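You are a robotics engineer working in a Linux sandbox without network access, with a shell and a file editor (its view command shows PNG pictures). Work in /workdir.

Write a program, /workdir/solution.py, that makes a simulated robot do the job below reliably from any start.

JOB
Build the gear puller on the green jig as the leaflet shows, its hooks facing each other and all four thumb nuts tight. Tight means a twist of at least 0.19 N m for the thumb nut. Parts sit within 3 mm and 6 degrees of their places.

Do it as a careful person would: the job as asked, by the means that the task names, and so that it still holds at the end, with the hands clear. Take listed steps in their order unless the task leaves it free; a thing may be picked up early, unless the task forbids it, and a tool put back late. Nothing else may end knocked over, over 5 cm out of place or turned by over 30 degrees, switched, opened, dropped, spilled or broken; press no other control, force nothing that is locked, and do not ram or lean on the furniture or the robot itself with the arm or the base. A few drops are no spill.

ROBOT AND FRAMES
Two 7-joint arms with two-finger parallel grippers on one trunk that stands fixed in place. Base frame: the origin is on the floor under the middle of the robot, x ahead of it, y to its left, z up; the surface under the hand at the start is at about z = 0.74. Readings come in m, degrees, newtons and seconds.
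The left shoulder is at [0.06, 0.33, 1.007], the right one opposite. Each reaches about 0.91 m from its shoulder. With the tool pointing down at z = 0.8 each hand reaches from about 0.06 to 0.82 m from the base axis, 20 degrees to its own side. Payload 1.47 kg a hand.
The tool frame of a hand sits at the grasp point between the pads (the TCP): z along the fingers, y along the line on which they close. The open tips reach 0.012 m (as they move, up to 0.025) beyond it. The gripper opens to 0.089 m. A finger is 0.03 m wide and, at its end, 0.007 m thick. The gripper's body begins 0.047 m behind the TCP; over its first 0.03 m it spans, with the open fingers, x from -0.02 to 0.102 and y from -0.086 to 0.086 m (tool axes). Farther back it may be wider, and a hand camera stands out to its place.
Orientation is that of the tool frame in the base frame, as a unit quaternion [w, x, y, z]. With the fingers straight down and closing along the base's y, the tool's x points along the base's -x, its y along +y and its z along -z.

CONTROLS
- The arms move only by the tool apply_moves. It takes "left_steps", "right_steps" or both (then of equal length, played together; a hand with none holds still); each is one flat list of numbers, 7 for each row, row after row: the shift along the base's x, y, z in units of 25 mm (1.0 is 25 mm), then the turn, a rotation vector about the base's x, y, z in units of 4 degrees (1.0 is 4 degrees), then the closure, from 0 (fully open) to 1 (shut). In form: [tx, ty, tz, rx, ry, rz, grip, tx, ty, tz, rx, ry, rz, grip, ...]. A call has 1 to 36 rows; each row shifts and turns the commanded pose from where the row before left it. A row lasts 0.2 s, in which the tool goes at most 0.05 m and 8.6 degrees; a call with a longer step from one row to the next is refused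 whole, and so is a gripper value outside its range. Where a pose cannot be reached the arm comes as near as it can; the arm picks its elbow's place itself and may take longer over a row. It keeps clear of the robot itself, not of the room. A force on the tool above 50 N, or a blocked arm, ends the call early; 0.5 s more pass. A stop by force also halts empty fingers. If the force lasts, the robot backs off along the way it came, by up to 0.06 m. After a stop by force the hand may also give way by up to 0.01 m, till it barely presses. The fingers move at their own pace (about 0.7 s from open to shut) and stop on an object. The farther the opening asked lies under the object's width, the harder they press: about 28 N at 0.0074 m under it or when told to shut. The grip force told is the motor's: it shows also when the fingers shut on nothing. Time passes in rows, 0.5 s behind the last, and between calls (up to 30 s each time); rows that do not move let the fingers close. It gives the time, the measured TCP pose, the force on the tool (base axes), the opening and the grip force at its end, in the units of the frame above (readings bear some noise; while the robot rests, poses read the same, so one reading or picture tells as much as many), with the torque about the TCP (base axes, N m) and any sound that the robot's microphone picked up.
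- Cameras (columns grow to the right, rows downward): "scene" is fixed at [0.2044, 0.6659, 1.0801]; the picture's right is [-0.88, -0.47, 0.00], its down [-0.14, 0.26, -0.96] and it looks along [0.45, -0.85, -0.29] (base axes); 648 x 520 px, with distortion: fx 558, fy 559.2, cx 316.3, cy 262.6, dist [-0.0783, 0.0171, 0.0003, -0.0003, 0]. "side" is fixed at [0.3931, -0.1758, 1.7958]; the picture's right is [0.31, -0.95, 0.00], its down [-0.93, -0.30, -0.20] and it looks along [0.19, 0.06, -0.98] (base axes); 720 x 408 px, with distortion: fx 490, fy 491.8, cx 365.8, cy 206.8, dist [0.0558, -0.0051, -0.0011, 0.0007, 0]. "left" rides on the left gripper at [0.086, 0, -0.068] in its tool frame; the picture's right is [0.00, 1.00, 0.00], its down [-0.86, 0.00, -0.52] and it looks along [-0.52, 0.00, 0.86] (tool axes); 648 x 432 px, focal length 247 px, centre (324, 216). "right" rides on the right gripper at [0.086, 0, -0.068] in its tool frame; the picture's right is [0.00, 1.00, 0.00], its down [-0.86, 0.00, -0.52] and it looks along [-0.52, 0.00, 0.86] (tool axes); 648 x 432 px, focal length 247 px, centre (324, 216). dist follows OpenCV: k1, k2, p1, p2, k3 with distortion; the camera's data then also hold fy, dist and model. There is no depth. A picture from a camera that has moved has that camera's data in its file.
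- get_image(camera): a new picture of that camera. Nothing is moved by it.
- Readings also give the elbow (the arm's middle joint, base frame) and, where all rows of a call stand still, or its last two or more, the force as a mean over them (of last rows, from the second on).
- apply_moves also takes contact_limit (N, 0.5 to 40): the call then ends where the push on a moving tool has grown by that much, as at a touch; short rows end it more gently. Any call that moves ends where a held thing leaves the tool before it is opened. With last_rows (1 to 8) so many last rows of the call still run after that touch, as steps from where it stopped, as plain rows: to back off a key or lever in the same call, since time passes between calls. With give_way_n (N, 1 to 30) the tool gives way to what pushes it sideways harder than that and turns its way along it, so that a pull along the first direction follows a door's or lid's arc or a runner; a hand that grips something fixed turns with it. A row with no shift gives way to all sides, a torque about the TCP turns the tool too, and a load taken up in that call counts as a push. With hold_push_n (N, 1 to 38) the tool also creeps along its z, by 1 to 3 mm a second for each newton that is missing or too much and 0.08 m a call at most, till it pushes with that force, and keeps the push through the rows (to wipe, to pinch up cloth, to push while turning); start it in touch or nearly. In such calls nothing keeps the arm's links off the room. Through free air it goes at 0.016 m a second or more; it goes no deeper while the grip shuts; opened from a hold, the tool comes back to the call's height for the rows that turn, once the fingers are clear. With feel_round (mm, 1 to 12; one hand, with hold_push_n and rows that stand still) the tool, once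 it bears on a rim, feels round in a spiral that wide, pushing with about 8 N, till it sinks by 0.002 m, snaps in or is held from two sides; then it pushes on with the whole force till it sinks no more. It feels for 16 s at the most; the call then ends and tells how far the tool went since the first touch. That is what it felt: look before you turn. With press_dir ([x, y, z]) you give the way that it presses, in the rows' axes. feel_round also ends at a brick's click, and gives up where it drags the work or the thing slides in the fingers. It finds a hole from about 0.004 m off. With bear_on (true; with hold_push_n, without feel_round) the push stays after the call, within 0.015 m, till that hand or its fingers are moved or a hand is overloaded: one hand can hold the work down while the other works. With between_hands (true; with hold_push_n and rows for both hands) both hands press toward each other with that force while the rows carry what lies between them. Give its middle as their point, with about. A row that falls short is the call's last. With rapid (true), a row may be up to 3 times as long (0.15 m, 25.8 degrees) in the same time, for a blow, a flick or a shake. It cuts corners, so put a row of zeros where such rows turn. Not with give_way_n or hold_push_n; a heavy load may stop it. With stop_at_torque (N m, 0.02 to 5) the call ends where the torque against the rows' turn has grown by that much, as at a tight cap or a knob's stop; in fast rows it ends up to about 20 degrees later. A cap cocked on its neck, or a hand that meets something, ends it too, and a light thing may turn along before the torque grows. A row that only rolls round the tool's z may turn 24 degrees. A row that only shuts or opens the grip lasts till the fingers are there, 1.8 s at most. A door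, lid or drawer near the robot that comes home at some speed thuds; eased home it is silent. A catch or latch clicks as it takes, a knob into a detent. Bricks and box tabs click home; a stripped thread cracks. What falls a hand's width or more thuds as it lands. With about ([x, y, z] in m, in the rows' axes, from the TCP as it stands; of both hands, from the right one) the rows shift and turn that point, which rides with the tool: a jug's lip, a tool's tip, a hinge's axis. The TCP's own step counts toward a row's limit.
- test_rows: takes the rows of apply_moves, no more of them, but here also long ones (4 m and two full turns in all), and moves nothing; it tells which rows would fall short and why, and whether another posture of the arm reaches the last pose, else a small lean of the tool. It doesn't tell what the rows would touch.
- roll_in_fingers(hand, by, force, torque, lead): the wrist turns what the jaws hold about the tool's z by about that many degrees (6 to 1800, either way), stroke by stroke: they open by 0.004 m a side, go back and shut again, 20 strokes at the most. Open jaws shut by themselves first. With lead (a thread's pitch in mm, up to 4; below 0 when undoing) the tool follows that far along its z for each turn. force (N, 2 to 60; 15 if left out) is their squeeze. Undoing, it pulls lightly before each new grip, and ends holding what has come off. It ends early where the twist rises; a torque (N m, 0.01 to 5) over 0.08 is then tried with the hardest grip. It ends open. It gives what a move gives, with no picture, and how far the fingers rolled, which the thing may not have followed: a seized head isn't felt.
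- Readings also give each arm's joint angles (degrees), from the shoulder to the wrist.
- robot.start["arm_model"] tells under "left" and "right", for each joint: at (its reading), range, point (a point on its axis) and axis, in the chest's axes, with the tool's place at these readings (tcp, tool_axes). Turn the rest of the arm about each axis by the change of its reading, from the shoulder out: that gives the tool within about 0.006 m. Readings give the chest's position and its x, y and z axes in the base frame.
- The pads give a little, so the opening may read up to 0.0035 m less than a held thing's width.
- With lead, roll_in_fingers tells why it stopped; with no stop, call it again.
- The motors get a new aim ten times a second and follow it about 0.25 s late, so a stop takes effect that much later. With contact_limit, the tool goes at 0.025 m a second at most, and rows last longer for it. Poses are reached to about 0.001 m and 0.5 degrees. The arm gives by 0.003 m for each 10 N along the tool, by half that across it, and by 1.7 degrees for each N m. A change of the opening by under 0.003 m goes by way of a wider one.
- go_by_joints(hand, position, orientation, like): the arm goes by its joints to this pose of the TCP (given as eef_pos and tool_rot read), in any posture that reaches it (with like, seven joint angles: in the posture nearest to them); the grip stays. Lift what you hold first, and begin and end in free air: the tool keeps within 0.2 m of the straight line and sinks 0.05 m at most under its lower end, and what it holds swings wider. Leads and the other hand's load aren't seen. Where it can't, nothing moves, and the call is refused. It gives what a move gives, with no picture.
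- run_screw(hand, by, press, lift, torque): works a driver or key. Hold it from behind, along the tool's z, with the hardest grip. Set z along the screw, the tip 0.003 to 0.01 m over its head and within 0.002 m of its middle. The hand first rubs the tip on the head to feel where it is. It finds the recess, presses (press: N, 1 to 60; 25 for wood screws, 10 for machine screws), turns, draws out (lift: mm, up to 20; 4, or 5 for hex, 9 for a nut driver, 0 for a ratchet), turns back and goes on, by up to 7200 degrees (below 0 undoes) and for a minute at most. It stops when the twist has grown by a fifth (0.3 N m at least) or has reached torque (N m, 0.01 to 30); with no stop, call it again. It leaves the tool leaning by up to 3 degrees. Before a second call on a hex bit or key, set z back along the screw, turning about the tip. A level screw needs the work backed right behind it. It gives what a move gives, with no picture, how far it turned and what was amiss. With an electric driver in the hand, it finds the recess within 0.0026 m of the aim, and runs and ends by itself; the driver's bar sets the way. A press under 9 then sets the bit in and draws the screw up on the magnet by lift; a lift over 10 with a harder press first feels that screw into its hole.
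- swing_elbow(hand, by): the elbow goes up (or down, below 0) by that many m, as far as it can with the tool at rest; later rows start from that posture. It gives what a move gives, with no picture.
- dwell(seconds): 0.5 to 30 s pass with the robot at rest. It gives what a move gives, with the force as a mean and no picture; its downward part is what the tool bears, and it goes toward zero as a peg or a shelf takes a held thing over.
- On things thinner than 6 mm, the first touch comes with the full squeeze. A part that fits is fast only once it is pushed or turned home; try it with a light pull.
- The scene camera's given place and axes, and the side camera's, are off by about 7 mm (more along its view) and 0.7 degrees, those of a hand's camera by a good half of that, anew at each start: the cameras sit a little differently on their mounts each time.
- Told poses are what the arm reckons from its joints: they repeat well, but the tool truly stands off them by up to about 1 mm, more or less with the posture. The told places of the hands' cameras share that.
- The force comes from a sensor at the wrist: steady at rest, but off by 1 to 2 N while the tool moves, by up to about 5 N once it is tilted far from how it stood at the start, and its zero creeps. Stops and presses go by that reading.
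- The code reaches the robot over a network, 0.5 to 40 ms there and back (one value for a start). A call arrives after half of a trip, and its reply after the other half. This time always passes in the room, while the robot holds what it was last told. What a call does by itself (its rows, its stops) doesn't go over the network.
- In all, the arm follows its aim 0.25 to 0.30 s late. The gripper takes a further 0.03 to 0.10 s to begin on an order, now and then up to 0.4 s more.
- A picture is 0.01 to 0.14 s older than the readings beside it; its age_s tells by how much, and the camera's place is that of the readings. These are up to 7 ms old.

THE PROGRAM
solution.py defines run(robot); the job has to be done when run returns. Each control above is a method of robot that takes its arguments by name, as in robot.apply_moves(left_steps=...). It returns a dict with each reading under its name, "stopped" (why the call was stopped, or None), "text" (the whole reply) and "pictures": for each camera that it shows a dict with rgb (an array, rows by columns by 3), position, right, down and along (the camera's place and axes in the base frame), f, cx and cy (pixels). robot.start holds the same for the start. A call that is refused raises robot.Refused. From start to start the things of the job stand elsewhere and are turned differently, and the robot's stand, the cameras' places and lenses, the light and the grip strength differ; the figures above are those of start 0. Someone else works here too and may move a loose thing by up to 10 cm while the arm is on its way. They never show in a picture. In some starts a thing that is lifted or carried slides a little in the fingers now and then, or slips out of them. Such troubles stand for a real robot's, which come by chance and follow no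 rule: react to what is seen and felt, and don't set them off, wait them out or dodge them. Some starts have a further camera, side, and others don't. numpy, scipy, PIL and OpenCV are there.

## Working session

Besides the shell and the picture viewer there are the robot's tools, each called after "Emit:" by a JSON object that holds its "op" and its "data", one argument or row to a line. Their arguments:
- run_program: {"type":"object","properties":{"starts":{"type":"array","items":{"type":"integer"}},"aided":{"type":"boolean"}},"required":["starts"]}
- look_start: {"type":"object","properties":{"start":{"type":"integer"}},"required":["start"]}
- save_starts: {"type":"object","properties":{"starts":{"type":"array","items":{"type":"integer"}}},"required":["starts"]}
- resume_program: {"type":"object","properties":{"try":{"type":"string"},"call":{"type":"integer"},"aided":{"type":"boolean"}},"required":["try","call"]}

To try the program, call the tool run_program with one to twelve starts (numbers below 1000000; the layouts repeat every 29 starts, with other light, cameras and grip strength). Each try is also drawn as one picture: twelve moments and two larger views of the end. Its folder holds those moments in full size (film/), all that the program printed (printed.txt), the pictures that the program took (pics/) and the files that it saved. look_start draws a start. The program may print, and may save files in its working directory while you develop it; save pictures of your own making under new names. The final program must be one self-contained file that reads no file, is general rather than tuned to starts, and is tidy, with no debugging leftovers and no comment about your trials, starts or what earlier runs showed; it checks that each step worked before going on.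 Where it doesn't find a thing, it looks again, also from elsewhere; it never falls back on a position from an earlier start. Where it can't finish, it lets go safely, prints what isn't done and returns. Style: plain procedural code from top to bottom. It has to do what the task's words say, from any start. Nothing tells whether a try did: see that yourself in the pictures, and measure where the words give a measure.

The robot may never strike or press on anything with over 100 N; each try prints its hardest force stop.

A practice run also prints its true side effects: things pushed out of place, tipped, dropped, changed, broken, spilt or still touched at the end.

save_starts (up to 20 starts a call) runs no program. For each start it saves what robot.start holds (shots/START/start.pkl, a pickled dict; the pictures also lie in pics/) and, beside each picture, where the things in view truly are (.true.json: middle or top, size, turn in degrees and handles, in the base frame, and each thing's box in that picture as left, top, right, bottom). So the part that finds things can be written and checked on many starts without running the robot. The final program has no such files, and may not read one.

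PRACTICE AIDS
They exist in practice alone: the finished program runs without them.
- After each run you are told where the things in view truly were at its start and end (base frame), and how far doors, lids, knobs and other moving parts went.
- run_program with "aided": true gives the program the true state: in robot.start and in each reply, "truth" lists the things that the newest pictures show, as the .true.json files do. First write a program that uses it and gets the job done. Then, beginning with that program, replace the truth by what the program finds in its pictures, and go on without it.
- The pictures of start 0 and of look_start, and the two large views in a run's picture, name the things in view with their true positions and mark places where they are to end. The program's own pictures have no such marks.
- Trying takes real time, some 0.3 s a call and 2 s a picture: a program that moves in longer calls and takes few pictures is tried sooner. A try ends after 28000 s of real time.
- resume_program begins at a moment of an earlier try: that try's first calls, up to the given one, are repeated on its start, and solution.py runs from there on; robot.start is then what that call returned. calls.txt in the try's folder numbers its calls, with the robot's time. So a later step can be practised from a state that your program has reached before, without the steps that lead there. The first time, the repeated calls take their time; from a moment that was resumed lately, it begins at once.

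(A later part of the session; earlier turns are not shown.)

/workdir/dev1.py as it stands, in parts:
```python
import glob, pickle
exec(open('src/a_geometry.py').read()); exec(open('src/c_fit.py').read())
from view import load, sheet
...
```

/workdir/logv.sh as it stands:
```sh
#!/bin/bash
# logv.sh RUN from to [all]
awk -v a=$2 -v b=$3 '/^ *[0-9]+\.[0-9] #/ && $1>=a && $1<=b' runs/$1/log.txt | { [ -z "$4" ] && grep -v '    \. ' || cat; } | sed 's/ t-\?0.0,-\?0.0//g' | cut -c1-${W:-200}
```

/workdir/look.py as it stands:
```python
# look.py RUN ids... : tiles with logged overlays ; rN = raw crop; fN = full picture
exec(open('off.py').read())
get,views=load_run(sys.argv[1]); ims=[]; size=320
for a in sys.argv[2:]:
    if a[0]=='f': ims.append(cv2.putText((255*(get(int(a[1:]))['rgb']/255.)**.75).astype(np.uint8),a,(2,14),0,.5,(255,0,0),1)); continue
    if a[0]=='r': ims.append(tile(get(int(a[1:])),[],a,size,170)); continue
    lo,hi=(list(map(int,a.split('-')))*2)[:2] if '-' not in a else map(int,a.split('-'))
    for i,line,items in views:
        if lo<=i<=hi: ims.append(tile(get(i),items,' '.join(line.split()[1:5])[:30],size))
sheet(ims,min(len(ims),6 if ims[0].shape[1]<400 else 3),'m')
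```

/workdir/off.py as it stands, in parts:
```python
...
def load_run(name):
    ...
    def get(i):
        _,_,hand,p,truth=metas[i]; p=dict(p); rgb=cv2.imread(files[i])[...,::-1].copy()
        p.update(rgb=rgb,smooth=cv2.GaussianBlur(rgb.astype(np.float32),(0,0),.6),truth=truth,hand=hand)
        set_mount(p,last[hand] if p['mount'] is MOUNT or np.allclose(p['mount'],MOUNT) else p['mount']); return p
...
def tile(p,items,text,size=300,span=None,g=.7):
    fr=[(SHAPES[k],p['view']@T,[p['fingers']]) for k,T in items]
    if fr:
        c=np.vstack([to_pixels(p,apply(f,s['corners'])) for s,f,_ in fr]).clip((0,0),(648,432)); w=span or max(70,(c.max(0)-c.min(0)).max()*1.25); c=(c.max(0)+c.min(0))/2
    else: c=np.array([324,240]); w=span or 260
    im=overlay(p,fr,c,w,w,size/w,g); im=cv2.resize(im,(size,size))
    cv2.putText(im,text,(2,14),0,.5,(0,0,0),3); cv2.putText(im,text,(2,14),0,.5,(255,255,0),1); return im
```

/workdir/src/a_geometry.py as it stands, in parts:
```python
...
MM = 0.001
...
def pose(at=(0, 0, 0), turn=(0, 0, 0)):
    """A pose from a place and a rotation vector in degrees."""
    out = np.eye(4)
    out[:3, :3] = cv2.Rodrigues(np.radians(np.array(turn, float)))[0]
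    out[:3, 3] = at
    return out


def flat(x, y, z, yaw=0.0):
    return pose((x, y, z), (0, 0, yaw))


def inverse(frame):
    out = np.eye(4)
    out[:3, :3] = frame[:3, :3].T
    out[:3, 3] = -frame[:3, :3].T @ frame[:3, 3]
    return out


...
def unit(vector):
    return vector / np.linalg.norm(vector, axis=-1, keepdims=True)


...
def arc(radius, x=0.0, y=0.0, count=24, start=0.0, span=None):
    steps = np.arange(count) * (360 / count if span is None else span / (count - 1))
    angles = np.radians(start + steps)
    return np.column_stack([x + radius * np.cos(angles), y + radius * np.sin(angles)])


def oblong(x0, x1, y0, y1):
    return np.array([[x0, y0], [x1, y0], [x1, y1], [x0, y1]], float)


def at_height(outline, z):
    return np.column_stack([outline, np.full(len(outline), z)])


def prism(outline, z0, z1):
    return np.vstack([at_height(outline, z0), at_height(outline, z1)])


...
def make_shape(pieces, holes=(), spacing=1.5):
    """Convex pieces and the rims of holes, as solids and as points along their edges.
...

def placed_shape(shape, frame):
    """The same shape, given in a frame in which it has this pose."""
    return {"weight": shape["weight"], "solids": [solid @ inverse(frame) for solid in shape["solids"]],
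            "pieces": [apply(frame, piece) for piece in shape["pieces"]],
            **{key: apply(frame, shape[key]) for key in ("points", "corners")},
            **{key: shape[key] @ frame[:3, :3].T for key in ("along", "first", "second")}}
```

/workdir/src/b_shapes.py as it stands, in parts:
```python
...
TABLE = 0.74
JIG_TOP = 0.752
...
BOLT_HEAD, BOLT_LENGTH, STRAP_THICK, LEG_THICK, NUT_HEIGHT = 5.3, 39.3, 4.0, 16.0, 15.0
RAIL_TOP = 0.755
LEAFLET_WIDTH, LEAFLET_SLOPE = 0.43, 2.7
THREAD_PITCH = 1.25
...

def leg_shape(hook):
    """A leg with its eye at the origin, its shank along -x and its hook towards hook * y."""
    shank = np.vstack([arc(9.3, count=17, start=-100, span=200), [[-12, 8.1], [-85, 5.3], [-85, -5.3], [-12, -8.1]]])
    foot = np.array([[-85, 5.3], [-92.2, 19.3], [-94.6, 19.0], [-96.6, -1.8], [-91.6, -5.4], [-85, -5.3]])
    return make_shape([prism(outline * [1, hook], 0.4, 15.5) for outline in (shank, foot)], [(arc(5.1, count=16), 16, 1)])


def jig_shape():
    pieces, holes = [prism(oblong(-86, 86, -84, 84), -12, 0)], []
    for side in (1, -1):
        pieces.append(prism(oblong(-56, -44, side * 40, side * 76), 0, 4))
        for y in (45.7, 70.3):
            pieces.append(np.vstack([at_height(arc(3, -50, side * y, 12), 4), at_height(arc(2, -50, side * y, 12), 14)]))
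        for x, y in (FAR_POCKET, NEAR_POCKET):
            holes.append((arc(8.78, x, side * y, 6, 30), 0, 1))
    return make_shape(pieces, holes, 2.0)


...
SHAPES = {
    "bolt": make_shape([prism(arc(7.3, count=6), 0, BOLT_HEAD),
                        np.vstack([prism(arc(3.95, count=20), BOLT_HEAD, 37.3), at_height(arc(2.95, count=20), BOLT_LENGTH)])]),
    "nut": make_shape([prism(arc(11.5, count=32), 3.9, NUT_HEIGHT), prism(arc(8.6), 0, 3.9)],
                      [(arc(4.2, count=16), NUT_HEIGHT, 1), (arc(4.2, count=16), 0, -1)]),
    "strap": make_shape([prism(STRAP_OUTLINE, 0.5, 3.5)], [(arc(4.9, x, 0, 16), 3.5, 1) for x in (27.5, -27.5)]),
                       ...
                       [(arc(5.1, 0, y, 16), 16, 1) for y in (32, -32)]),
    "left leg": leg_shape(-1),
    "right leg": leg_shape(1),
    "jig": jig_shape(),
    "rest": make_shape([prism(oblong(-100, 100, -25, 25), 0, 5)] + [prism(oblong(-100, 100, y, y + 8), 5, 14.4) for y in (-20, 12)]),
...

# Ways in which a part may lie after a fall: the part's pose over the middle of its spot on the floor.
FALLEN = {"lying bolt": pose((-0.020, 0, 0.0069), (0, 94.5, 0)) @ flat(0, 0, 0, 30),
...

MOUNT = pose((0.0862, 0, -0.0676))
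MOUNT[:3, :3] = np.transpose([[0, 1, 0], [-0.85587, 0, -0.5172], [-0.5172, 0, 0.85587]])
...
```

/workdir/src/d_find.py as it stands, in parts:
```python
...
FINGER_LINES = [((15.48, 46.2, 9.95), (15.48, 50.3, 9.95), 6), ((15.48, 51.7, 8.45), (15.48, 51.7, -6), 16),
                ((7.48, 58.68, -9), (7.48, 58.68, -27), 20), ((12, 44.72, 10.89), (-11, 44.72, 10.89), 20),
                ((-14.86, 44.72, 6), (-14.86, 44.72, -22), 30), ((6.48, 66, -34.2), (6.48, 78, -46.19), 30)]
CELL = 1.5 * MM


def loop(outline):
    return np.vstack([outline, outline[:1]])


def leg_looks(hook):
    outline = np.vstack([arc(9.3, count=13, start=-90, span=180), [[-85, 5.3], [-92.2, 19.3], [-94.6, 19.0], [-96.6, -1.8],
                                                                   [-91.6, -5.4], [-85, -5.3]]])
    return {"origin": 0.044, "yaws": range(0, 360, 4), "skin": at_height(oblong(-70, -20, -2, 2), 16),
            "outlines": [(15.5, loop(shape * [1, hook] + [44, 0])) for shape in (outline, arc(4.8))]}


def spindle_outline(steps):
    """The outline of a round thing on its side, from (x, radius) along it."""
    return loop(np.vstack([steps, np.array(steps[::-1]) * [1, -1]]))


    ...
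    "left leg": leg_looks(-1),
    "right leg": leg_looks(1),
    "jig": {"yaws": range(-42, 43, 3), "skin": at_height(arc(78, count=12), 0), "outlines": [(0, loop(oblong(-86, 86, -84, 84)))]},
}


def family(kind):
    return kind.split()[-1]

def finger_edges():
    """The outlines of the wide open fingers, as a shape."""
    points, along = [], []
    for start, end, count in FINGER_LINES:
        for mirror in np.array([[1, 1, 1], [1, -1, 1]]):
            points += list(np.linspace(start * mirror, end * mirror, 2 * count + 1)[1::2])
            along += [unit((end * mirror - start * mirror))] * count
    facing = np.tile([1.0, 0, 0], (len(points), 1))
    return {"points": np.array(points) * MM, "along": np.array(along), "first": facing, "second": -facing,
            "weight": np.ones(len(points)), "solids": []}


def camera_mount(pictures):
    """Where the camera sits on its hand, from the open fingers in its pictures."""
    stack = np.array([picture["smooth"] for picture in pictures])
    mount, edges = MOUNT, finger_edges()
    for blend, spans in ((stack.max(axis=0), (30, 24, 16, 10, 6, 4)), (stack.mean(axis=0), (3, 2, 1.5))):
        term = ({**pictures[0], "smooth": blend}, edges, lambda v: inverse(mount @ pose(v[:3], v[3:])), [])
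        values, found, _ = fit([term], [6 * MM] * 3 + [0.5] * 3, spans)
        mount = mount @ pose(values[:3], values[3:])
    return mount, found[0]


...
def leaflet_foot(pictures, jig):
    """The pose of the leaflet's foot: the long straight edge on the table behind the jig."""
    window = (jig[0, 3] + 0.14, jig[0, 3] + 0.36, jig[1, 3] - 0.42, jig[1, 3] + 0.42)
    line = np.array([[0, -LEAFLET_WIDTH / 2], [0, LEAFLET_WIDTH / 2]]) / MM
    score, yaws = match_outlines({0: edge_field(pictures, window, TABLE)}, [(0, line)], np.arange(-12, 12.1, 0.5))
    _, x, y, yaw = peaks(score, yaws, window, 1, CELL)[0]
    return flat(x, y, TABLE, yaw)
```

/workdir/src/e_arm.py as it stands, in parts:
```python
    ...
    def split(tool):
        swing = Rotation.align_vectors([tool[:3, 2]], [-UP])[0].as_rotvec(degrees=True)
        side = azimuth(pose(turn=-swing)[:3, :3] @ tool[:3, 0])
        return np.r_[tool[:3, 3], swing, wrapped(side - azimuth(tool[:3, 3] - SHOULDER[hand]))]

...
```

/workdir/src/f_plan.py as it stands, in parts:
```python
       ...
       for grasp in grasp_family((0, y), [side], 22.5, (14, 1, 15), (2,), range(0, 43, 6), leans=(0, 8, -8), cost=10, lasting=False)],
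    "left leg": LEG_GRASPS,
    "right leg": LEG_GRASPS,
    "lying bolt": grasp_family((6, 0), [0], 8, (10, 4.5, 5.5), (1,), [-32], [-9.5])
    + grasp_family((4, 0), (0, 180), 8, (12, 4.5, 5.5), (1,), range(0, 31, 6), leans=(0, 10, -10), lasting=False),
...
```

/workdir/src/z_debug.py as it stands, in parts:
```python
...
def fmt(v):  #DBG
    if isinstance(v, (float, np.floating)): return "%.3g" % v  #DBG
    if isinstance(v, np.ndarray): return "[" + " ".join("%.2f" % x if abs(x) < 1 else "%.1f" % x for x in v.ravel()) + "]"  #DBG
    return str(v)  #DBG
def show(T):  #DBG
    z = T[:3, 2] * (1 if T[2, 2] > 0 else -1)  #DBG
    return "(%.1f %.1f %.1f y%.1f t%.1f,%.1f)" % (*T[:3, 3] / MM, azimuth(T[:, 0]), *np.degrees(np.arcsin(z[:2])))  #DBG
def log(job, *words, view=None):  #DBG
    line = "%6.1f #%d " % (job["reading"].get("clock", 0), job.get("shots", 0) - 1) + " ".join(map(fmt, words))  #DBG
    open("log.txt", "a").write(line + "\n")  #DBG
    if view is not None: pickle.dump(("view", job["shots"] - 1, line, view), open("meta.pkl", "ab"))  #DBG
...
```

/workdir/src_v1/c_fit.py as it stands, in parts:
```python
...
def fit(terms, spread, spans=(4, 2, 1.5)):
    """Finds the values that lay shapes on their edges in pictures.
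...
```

```bash
cd /workdir && W=210 ./logv.sh 010_start0 236 256 all | cut -c1-190; echo; W=170 ./logv.sh 010_start21 455 468 all | grep -v miss; echo;  W=170 ./logv.sh 010_start25 1135 1148 all | grep -v miss
```

```text
 236.6 #37    . l rows 25  (338.9 -107.0 796.0 y30.6 t-50.1,-25.7) F [-0.70 -0.20 -3.1] M [-0.09 0.00 -0.11] op 24.7 27.7   HT yoke 8.4 -1.5 40.9 24 178
 236.6 #37    . miss l [0.36 0.24 0.27] [-0.24 -0.11 -0.18] spare 162
 236.6 #38 SLID yoke 0.112 0.573 13 (0.3 -0.0 40.4 y90.1 t-85.3,-0.1) was (8.1 -0.2 43.8 y90.1 t-61.8,-0.2) op 24.7
 236.6 #38 PUT DOWN yoke (375.3 -86.0 740.0 y-60.0)
 240.0 #38    . l rows 9  (340.3 -105.7 808.2 y31.8 t-59.2,-30.3) F [-0.90 -0.50 -3.3] M [-0.11 0.01 -0.10] op 24.7 27.8   HT yoke 7.2 -1.1 40.4 0 178
 240.0 #38    . miss l [-0.25 0.70 0.02] [-0.05 0.07 0.02] spare 127
 240.0 #39 held yoke 0.581 0.582 0.334 (0.0 0.0 40.5 y90.2 t-85.6,-0.2) was (0.3 -0.0 40.4 y90.1 t-85.3,-0.1) op 24.7
 242.1 #39    . l rows 7 {'contact_limit': 5} (341.3 -105.8 788.1 y31.4 t-59.0,-30.5) F [0.10 -0.50 -1.3] M [-0.15 0.11 -0.07] op 24.7 27.3 stopped in row 7 (left hand): the force on the too
 242.1 #39 touch 9.92
 243.0 #39    . l rows 1  (341.4 -106.1 788.5 y31.9 t-59.1,-30.5) F [-0.50 -0.80 1.5] M [-0.11 0.00 -0.09] op 34.1 0   
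 244.4 #39    . l rows 4  (340.7 -106.2 828.7 y32.1 t-59.2,-30.4) F [-0.90 -0.60 -0.50] M [-0.01 -0.15 -0.10] op 34.1 0.2   
 244.4 #39    . miss l [0.15 0.20 0.60] [0.12 -0.22 0.10] spare 132
 244.4 #39 PICK yoke right True 8.32 (358.8 -57.4 766.4 y-60.0) 0.023
 245.2 #39    . l rows 18  (340.8 -105.8 848.9 y31.5 t-59.2,-30.4) F [-1.4 -0.30 -0.30] M [-0.02 -0.14 -0.17] op 34.1 0  {'left hand out of reach, approached as far as the arm can': 'row 1 (
 245.2 #39    . miss l [0.00 0.00 0.00] [0.00 0.00 0.00] spare 137
 245.2 #39 STUCK out of reach 5 right_finger_force: 0.2 right_joint angles: [3.2, -29.5, -25.6, 128.0, -12.4, 79.4, 12.9] right_elbow: [-0.0422, -0.358, 1.2849] left joints allow a turn abou
 245.9 #39    . l rows 4  (341.2 -105.8 848.8 y32.1 t-59.2,-30.4) F [-1.2 -0.60 -0.40] M [-0.02 -0.15 -0.12] op 34.1 0.2  {'left hand out of reach, approached as far as the arm can': 'row 1 
 245.9 #39    . miss l [0.00 0.00 0.00] [0.00 0.00 0.00] spare 137
 249.5 #39    . l joints (360.2 500.0 1050.4 y30.3) F [0.00 -0.10 0.10] M [0.03 -0.01 0.00] op 34.1 0.1   
 250.8 #39    . l rows 4  (359.9 499.8 1050.3 y30.3 t0.0,-0.1) F [0.20 -0.10 0.30] M [0.01 0.02 -0.01] op 34.1 0.1   
 250.8 #39    . miss l [-0.10 -0.20 0.30] [0.11 0.03 0.27] spare 253
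 254.4 #39    . r rows 13  (360.3 -56.1 890.0 y-60.0 t0.1,-0.1) F [0.00 0.50 0.60] M [-0.04 -0.01 0.02] op 60.3 0   
 254.4 #39    . miss r [1.5 1.3 0.00] [0.06 0.10 -0.00] spare 296

 455.8 #65    . l joints (401.8 -3.2 890.4 y-45.3 t0.0,-0.3) F [0.10 0.10 0.20] M [-0.03 0.00 0.00] op 60.5 0   
 457.1 #65    . l rows 4  (401.7 -3.1 821.1 y-45.3 t0.1,-0.0) F [0.30 -0.10 0.50] M [0.00 0.04 0.01] op 60.5 0   
 457.1 #66 check nut 0.704 0.375 (402.1 -1.9 740.0 y-0.5) was (401.8 -3.0 740.0 y-0.4)
 458.4 #66    . l rows 1  (401.5 -3.1 821.0 y-45.3 t0.1,-0.0) F [0.10 0.00 0.10] M [-0.02 0.02 0.01] op 35.5 0.1   
 461.1 #66    . l rows 11 {'contact_limit': 5} (401.8 -1.8 767.8 y-45.3 t0.1,-0.0) F [-0.30 0.00 0.30] M [-0.02 -0.05 0.00] op 35.1 0   
 462.3 #66    . l rows 1  (401.8 -1.7 767.8 y-45.3 t0.1,-0.0) F [-0.10 -0.10 0.40] M [0.02 -0.01 0.00] op 24.2 28   HT nut 0.4 1.5 19.8 1 -157
 463.9 #66    . l rows 5  (401.8 -1.9 820.3 y-45.3 t0.1,-0.0) F [0.00 -0.30 -0.40] M [0.03 0.00 0.00] op 24.2 28.2   HT nut 0.2 -0.1 20.3 1 -157
 463.9 #67 held nut 0.734 0.806 0.262 (0.3 0.0 28.1 y-45.0 t0.9,0.4) was (0.4 0.0 27.8 y-45.0) op 24.2
 463.9 #67 SEAT nut 0.0148 (639.7 18.9 803.8 y-29.6)
 466.2 #67    . l rows 12  (556.7 9.0 828.2 y-34.1 t0.2,0.2) F [0.90 -1.3 -0.10] M [0.11 0.11 0.00] op 0.0 20.6 stopped in row 9 (left hand): the held thing left the tool
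 466.2 #67 LOST nut
 467.4 #67    . l rows 1  (555.5 11.9 827.4 y-34.2 t0.3,0.0) F [0.20 0.00 0.10] M [-0.01 0.03 0.00] op 32.0 0.1   

1136.0 #80    . r rows 3 {'rapid': True} (689.9 -8.4 804.3 y84.2 t0.1,-0.2) F [0.00 0.50 1.1] M [-0.07 0.04 -0.02] op 30.7 0   
1137.0 #80    . r rows 1  (689.9 -8.6 804.8 y84.3 t0.1,-0.2) F [-0.40 -0.20 1.9] M [0.00 0.12 0.01] op 24.0 24   HT nut -0.5 0.2 20.8 0 167
1140.7 #80    . r rows 17 {'rapid': False, 'stop_at_torque': 0.18} (690.2 -8.4 804.7 y60.1 t0.3,-0.2) F [0.20 -0.10 1.5] M [0.02 0.08 -0.12] op 23.5 23.6 stopped in row 1
1140.7 #80 tighten 0.21 0.03 True [('bolt', -160.0, 0.767), (' nut', -109.0, 0.784)]
1141.6 #80    . r rows 1  (690.2 -8.4 804.6 y60.7 t0.3,-0.2) F [0.60 0.10 1.2] M [0.01 0.11 -0.02] op 36.0 0.1   
1143.0 #80    . r rows 4  (690.2 -7.7 844.2 y60.7 t0.3,-0.2) F [0.40 0.20 1.0] M [-0.01 0.08 -0.02] op 36.0 0   
1143.0 #81 seated nut 7.4 0.728 (-0.2 0.1 0.0 y-0.1)
1143.0 #81 PICK nut right False 32.5 (778.4 -67.0 769.1 y-0.1 t-12.0,0.0) 0.0355
1146.5 #81    . r rows 12  (768.9 -70.7 890.0 y0.2 t-11.9,-0.0) F [0.30 -0.10 1.1] M [0.02 0.07 -0.01] op 60.0 0.1   
1147.9 #81    . r rows 4  (778.2 -66.5 823.6 y-0.2 t-11.9,0.1) F [0.60 0.10 1.1] M [0.00 0.11 -0.03] op 60.0 0.2   
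1147.9 #82 check nut 0.301 0.241 (781.3 -65.7 740.0 y-0.2) was (782.5 -67.0 740.0 y-0.1)
1147.9 #82 LOOK NEAR nut [0.78 -0.07]
```

```bash
cd /workdir && grep -h " check " runs/010_start*/log.txt | sed 's/left leg/leg/; s/right leg/leg/; s/lying bolt/lbolt/' | awk '{k=$4; if($5<0.5) f[k]=f[k]" "sprintf("%.2f/%.2f",$5,$6); n[k]++} END{for(k in n) print k, n[k], f[k]}'; W=150 ./logv.sh 010_start25 1147 1175; python3 look.py 010_start25 82 f82
```

```text
lbolt 1 
yoke 11  0.50/0.00
nut 35  0.30/0.24
leg 26  0.39/0.36 0.08/0.07 0.48/0.36 0.05/0.05
strap 53  0.43/0.00 0.49/0.00 0.04/0.00 0.11/0.00 0.37/0.00
bolt 47  0.47/0.00 0.45/0.00 0.49/0.00
1147.9 #82 check nut 0.301 0.241 (781.3 -65.7 740.0 y-0.2) was (782.5 -67.0 740.0 y-0.1)
1147.9 #82 LOOK NEAR nut [0.78 -0.07]
1160.2 #85 found nut 0.772 (809.6 -68.2 740.0 y0.0)
1160.2 #85    not upturned nut 0.511 (811.1 -68.3 740.0 y0.2)
1160.2 #85    not upturned nut 0.419 (806.1 -68.5 752.0 y-0.4)
1160.2 #85    not nut 0.373 (804.1 -68.2 752.0 y-0.2)
1160.2 #85    not lying nut 0.364 (938.9 -98.0 755.0 y-85.4)
1160.2 #85 PICK nut right False 34.9 (809.2 -68.2 770.6 y0.0 t-24.0,-0.0) 0.0355
1165.8 #86 check nut 0.701 0.424 (809.9 -68.2 740.0 y-0.0) was (809.6 -68.2 740.0 y0.0)
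1172.1 #87 held nut 0.666 0.683 0.68 (-11.9 -0.0 28.4 y0.4 t-22.9,0.5) was (-12.3 -0.0 28.8 y-0.0 t-24.0,-0.0) op 23.5
1172.1 #87 PUT DOWN nut (535.1 -64.4 740.0 y30.0)
```

```bash
cd /workdir && cp -r src src_v2 && python3 - <<'E'
import re
def sub(f,a,b,n=1):
    s=open('src/'+f).read(); assert s.count(a)>=1,(f,a); assert n==0 or s.count(a)==n,(f,a,s.count(a)); open('src/'+f,'w').write(s.replace(a,b))
# ---- shapes
sub('b_shapes.py','LEAFLET_WIDTH, LEAFLET_SLOPE = 0.43, 2.7','LEAFLET_WIDTH, LEAFLET_SLOPE = 0.42, 2.55')
s=open('src/b_shapes.py').read()
a=s.index('def leg_shape(hook):'); b=s.index('def jig_shape')
s=s[:a]+'''def leg_shape():
    """A leg with its eye at the origin, its shank along -x and its hook towards +y."""
    shank = np.vstack([arc(9.3, count=17, start=-100, span=200), [[-12, 8.1], [-85, 5.3], [-85, -5.3], [-12, -8.1]]])
    foot = np.array([[-85, 5.3], [-92.2, 19.3], [-94.6, 19.0], [-96.6, -1.8], [-91.6, -5.4], [-85, -5.3]])
    return make_shape([prism(outline, 0.5, 15.5) for outline in (shank, foot)],
                      [(arc(5.1, count=16), 16, 1), (arc(5.1, count=16), 0, -1)])


'''+s[b:]
s=s.replace('''    "left leg": leg_shape(-1),
    "right leg": leg_shape(1),
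''','''    "leg": leg_shape(),
''')
a=s.index('# Ways in which a part may lie'); b=s.index('MOUNT = pose')
s=s[:a]+'''# The ways in which a part may lie, as its pose over the floor. A kind's last word names the part.
FALLEN = {"lying bolt": pose((-0.020, 0, 0.0069), (0, 94.5, 0)) @ flat(0, 0, 0, 30),
          "lying nut": pose((-0.0095, 0, 0.0116), (0, 90, 0)),
          "upturned nut": pose((0, 0, NUT_HEIGHT * MM), (0, 180, 0)),
          "hook-up leg": pose((0, 0, 0.0093), (0, -2.4, 0)) @ pose((0, 0.008, 0), (90, 0, 0)),
          "hook-down leg": pose((0, 0, 0.0093), (0, 6.2, 0)) @ pose((0, -0.008, 0), (-90, 0, 0))}
LIES = {"yoke": pose(), "left leg": pose((0, 0, LEG_THICK * MM), (180, 0, 0)), "right leg": pose(),
        "nut": pose(), "strap": pose(), "bolt": pose(), **FALLEN}
SHAPES.update({kind: placed_shape(SHAPES[kind.split()[-1]], frame) for kind, frame in LIES.items()})

'''+s[b:]
open('src/b_shapes.py','w').write(s)
sub('a_geometry.py','''def placed_shape(shape, frame):''','''def wire_shape(lines):
    """A shape of straight edges that always show, each given as (start, end, number of points) and mirrored in y."""
    points, along = [], []
    for (start, end, count), mirror in product(lines, np.array([[1, 1, 1], [1, -1, 1]])):
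        points += list(np.linspace(start * mirror, end * mirror, 2 * count + 1)[1::2])
        along += [unit(end * mirror - start * mirror)] * count
    facing = np.tile([1.0, 0, 0], (len(points), 1))
    return {"points": np.array(points) * MM, "along": np.array(along), "first": facing, "second": -facing,
            "weight": np.ones(len(points)), "solids": []}


def placed_shape(shape, frame):''')
# ---- finding
s=open('src/d_find.py').read()
a=s.index('def finger_edges():'); b=s.index('def camera_mount')
s=s[:a]+s[b:]
s=s.replace('mount, edges = MOUNT, finger_edges()','mount, edges = MOUNT, wire_shape(FINGER_LINES)')
s=s.replace('''CELL = 1.5 * MM
''','''LEAFLET_SIDES = [((-3, 210, 0), (70, 210, 186), 60)]
CELL = 1.5 * MM
''')
s=s.replace('''def spindle_outline(steps):''','''def edgewise_leg_looks(eye_top, heel_top):
    sides = [((eye_top * share + heel_top * (1 - share)), np.array([[-47 + 96 * share - 16, y], [-47 + 96 * share + 16, y]]))
             for share in (1 / 6, 1 / 2, 5 / 6) for y in (7.5, -7.5)]
    return {"origin": 0.044, "yaws": range(0, 360, 4), "skin": at_height(oblong(-70, -20, -2, 2), (eye_top + heel_top) / 2),
            "outlines": [(round(z), side) for z, side in sides]}


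def spindle_outline(steps):''')
s=s.replace('''    "right leg": leg_looks(1),
''','''    "right leg": leg_looks(1),
    "hook-up leg": {"origin": 0.044, "yaws": range(0, 180, 4), "also": (0, 180), "skin": at_height(oblong(-70, -20, -2, 2), 14),
                    "outlines": [(13, loop(oblong(-52, 53, -7.5, 7.5)))]},
    "hook-down leg": {"origin": 0.044, "yaws": range(0, 180, 4), "also": (0, 180), "skin": at_height(oblong(-70, -20, -2, 2), 21),
                      "outlines": [(20, loop(oblong(-52, 53, -7.5, 7.5)))]},
''')
a=s.index('def edgewise_leg_looks'); b=s.index('def spindle_outline')
s=s[:a]+s[b:]
s=s.replace('''    """The pose of the leaflet's foot: the long straight edge on the table behind the jig."""''','''    """The pose of the leaflet's foot: the long straight edge on the table behind the jig, between the leaflet's sides."""''')
s=s.replace('''    return flat(x, y, TABLE, yaw)''','''    sides, fits = wire_shape(LEAFLET_SIDES), []
    for aside in np.arange(-0.042, 0.043, 0.006):
        foot = flat(x, y, TABLE, yaw) @ flat(0, aside, 0)
        terms = [(picture, sides, lambda v, at=picture["view"] @ foot: at @ flat(*v, 0), [picture["fingers"]]) for picture in pictures]
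        values, found, _ = fit(terms, (MM, 4 * MM))
        fits.append((found.sum(), foot @ flat(0, values[1], 0)))
    return max(fits, key=lambda item: item[0])[1]''')
open('src/d_find.py','w').write(s)
E
cat > t2.py <<'E'
exec(open('off.py').read())
for f in sorted(glob.glob('runs/010_start*/log.txt')):
    name=f.split('/')[1]; get,views=load_run(name)
    l=[l for l in open(f) if 'leaflet (' in l][0]; w=l.split('leaflet (')[1].split(); L=flat(float(w[0])*MM,float(w[1])*MM,TABLE,float(w[3][1:].rstrip(')')))
    j=l.split('(')[1].split(); J=flat(float(j[0])*MM,float(j[1])*MM,JIG_TOP)
    t=time.time(); N=leaflet_foot([get(i) for i in range(12)],J)
    print(name,fmt((inverse(L)@N)[:2,3]*1000),show(N),'rel jig',fmt((N-J)[:2,3]*1000),'%.1fs'%(time.time()-t))
E
python3 t2.py
```

```text
010_start0 [0.00 -17.4] (831.7 -177.7 740.0 y-1.5 t0.0,0.0) rel jig [256.5 -12.9] 0.6s
010_start1 [-0.05 1.4] (834.5 -41.4 740.0 y-2.0 t0.0,0.0) rel jig [260.0 -27.1] 0.5s
010_start15 [0.01 1.9] (838.2 34.7 740.0 y-0.5 t0.0,0.0) rel jig [263.0 -1.1] 0.5s
010_start18 [0.00 -1.1] (833.7 -115.1 740.0 y0.0 t0.0,0.0) rel jig [258.5 0.39] 0.5s
010_start19 [0.00 1.3] (826.2 41.3 740.0 y0.0 t0.0,0.0) rel jig [251.0 56.8] 0.5s
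010_start2 [0.00 5.2] (826.6 -67.5 740.0 y-3.0 t0.0,0.0) rel jig [251.3 -2.3] 0.5s
010_start21 [0.00 4.1] (833.4 -13.1 740.0 y0.0 t0.0,0.0) rel jig [258.5 2.6] 0.5s
010_start23 [0.00 4.0] (803.4 38.7 740.0 y1.0 t0.0,0.0) rel jig [228.4 -47.0] 0.5s
010_start25 [0.00 4.1] (906.6 21.8 740.0 y-2.5 t0.0,0.0) rel jig [231.7 86.6] 0.5s
010_start28 [-0.03 -2.0] (829.1 -72.6 740.0 y1.0 t0.0,0.0) rel jig [254.0 -8.0] 0.5s
010_start6 [0.03 13.0] (843.2 -10.4 740.0 y1.0 t0.0,0.0) rel jig [217.8 104.5] 0.5s
010_start8 [0.00 -5.6] (836.1 -129.4 740.0 y-1.0 t0.0,0.0) rel jig [261.4 -64.1] 0.5s
```

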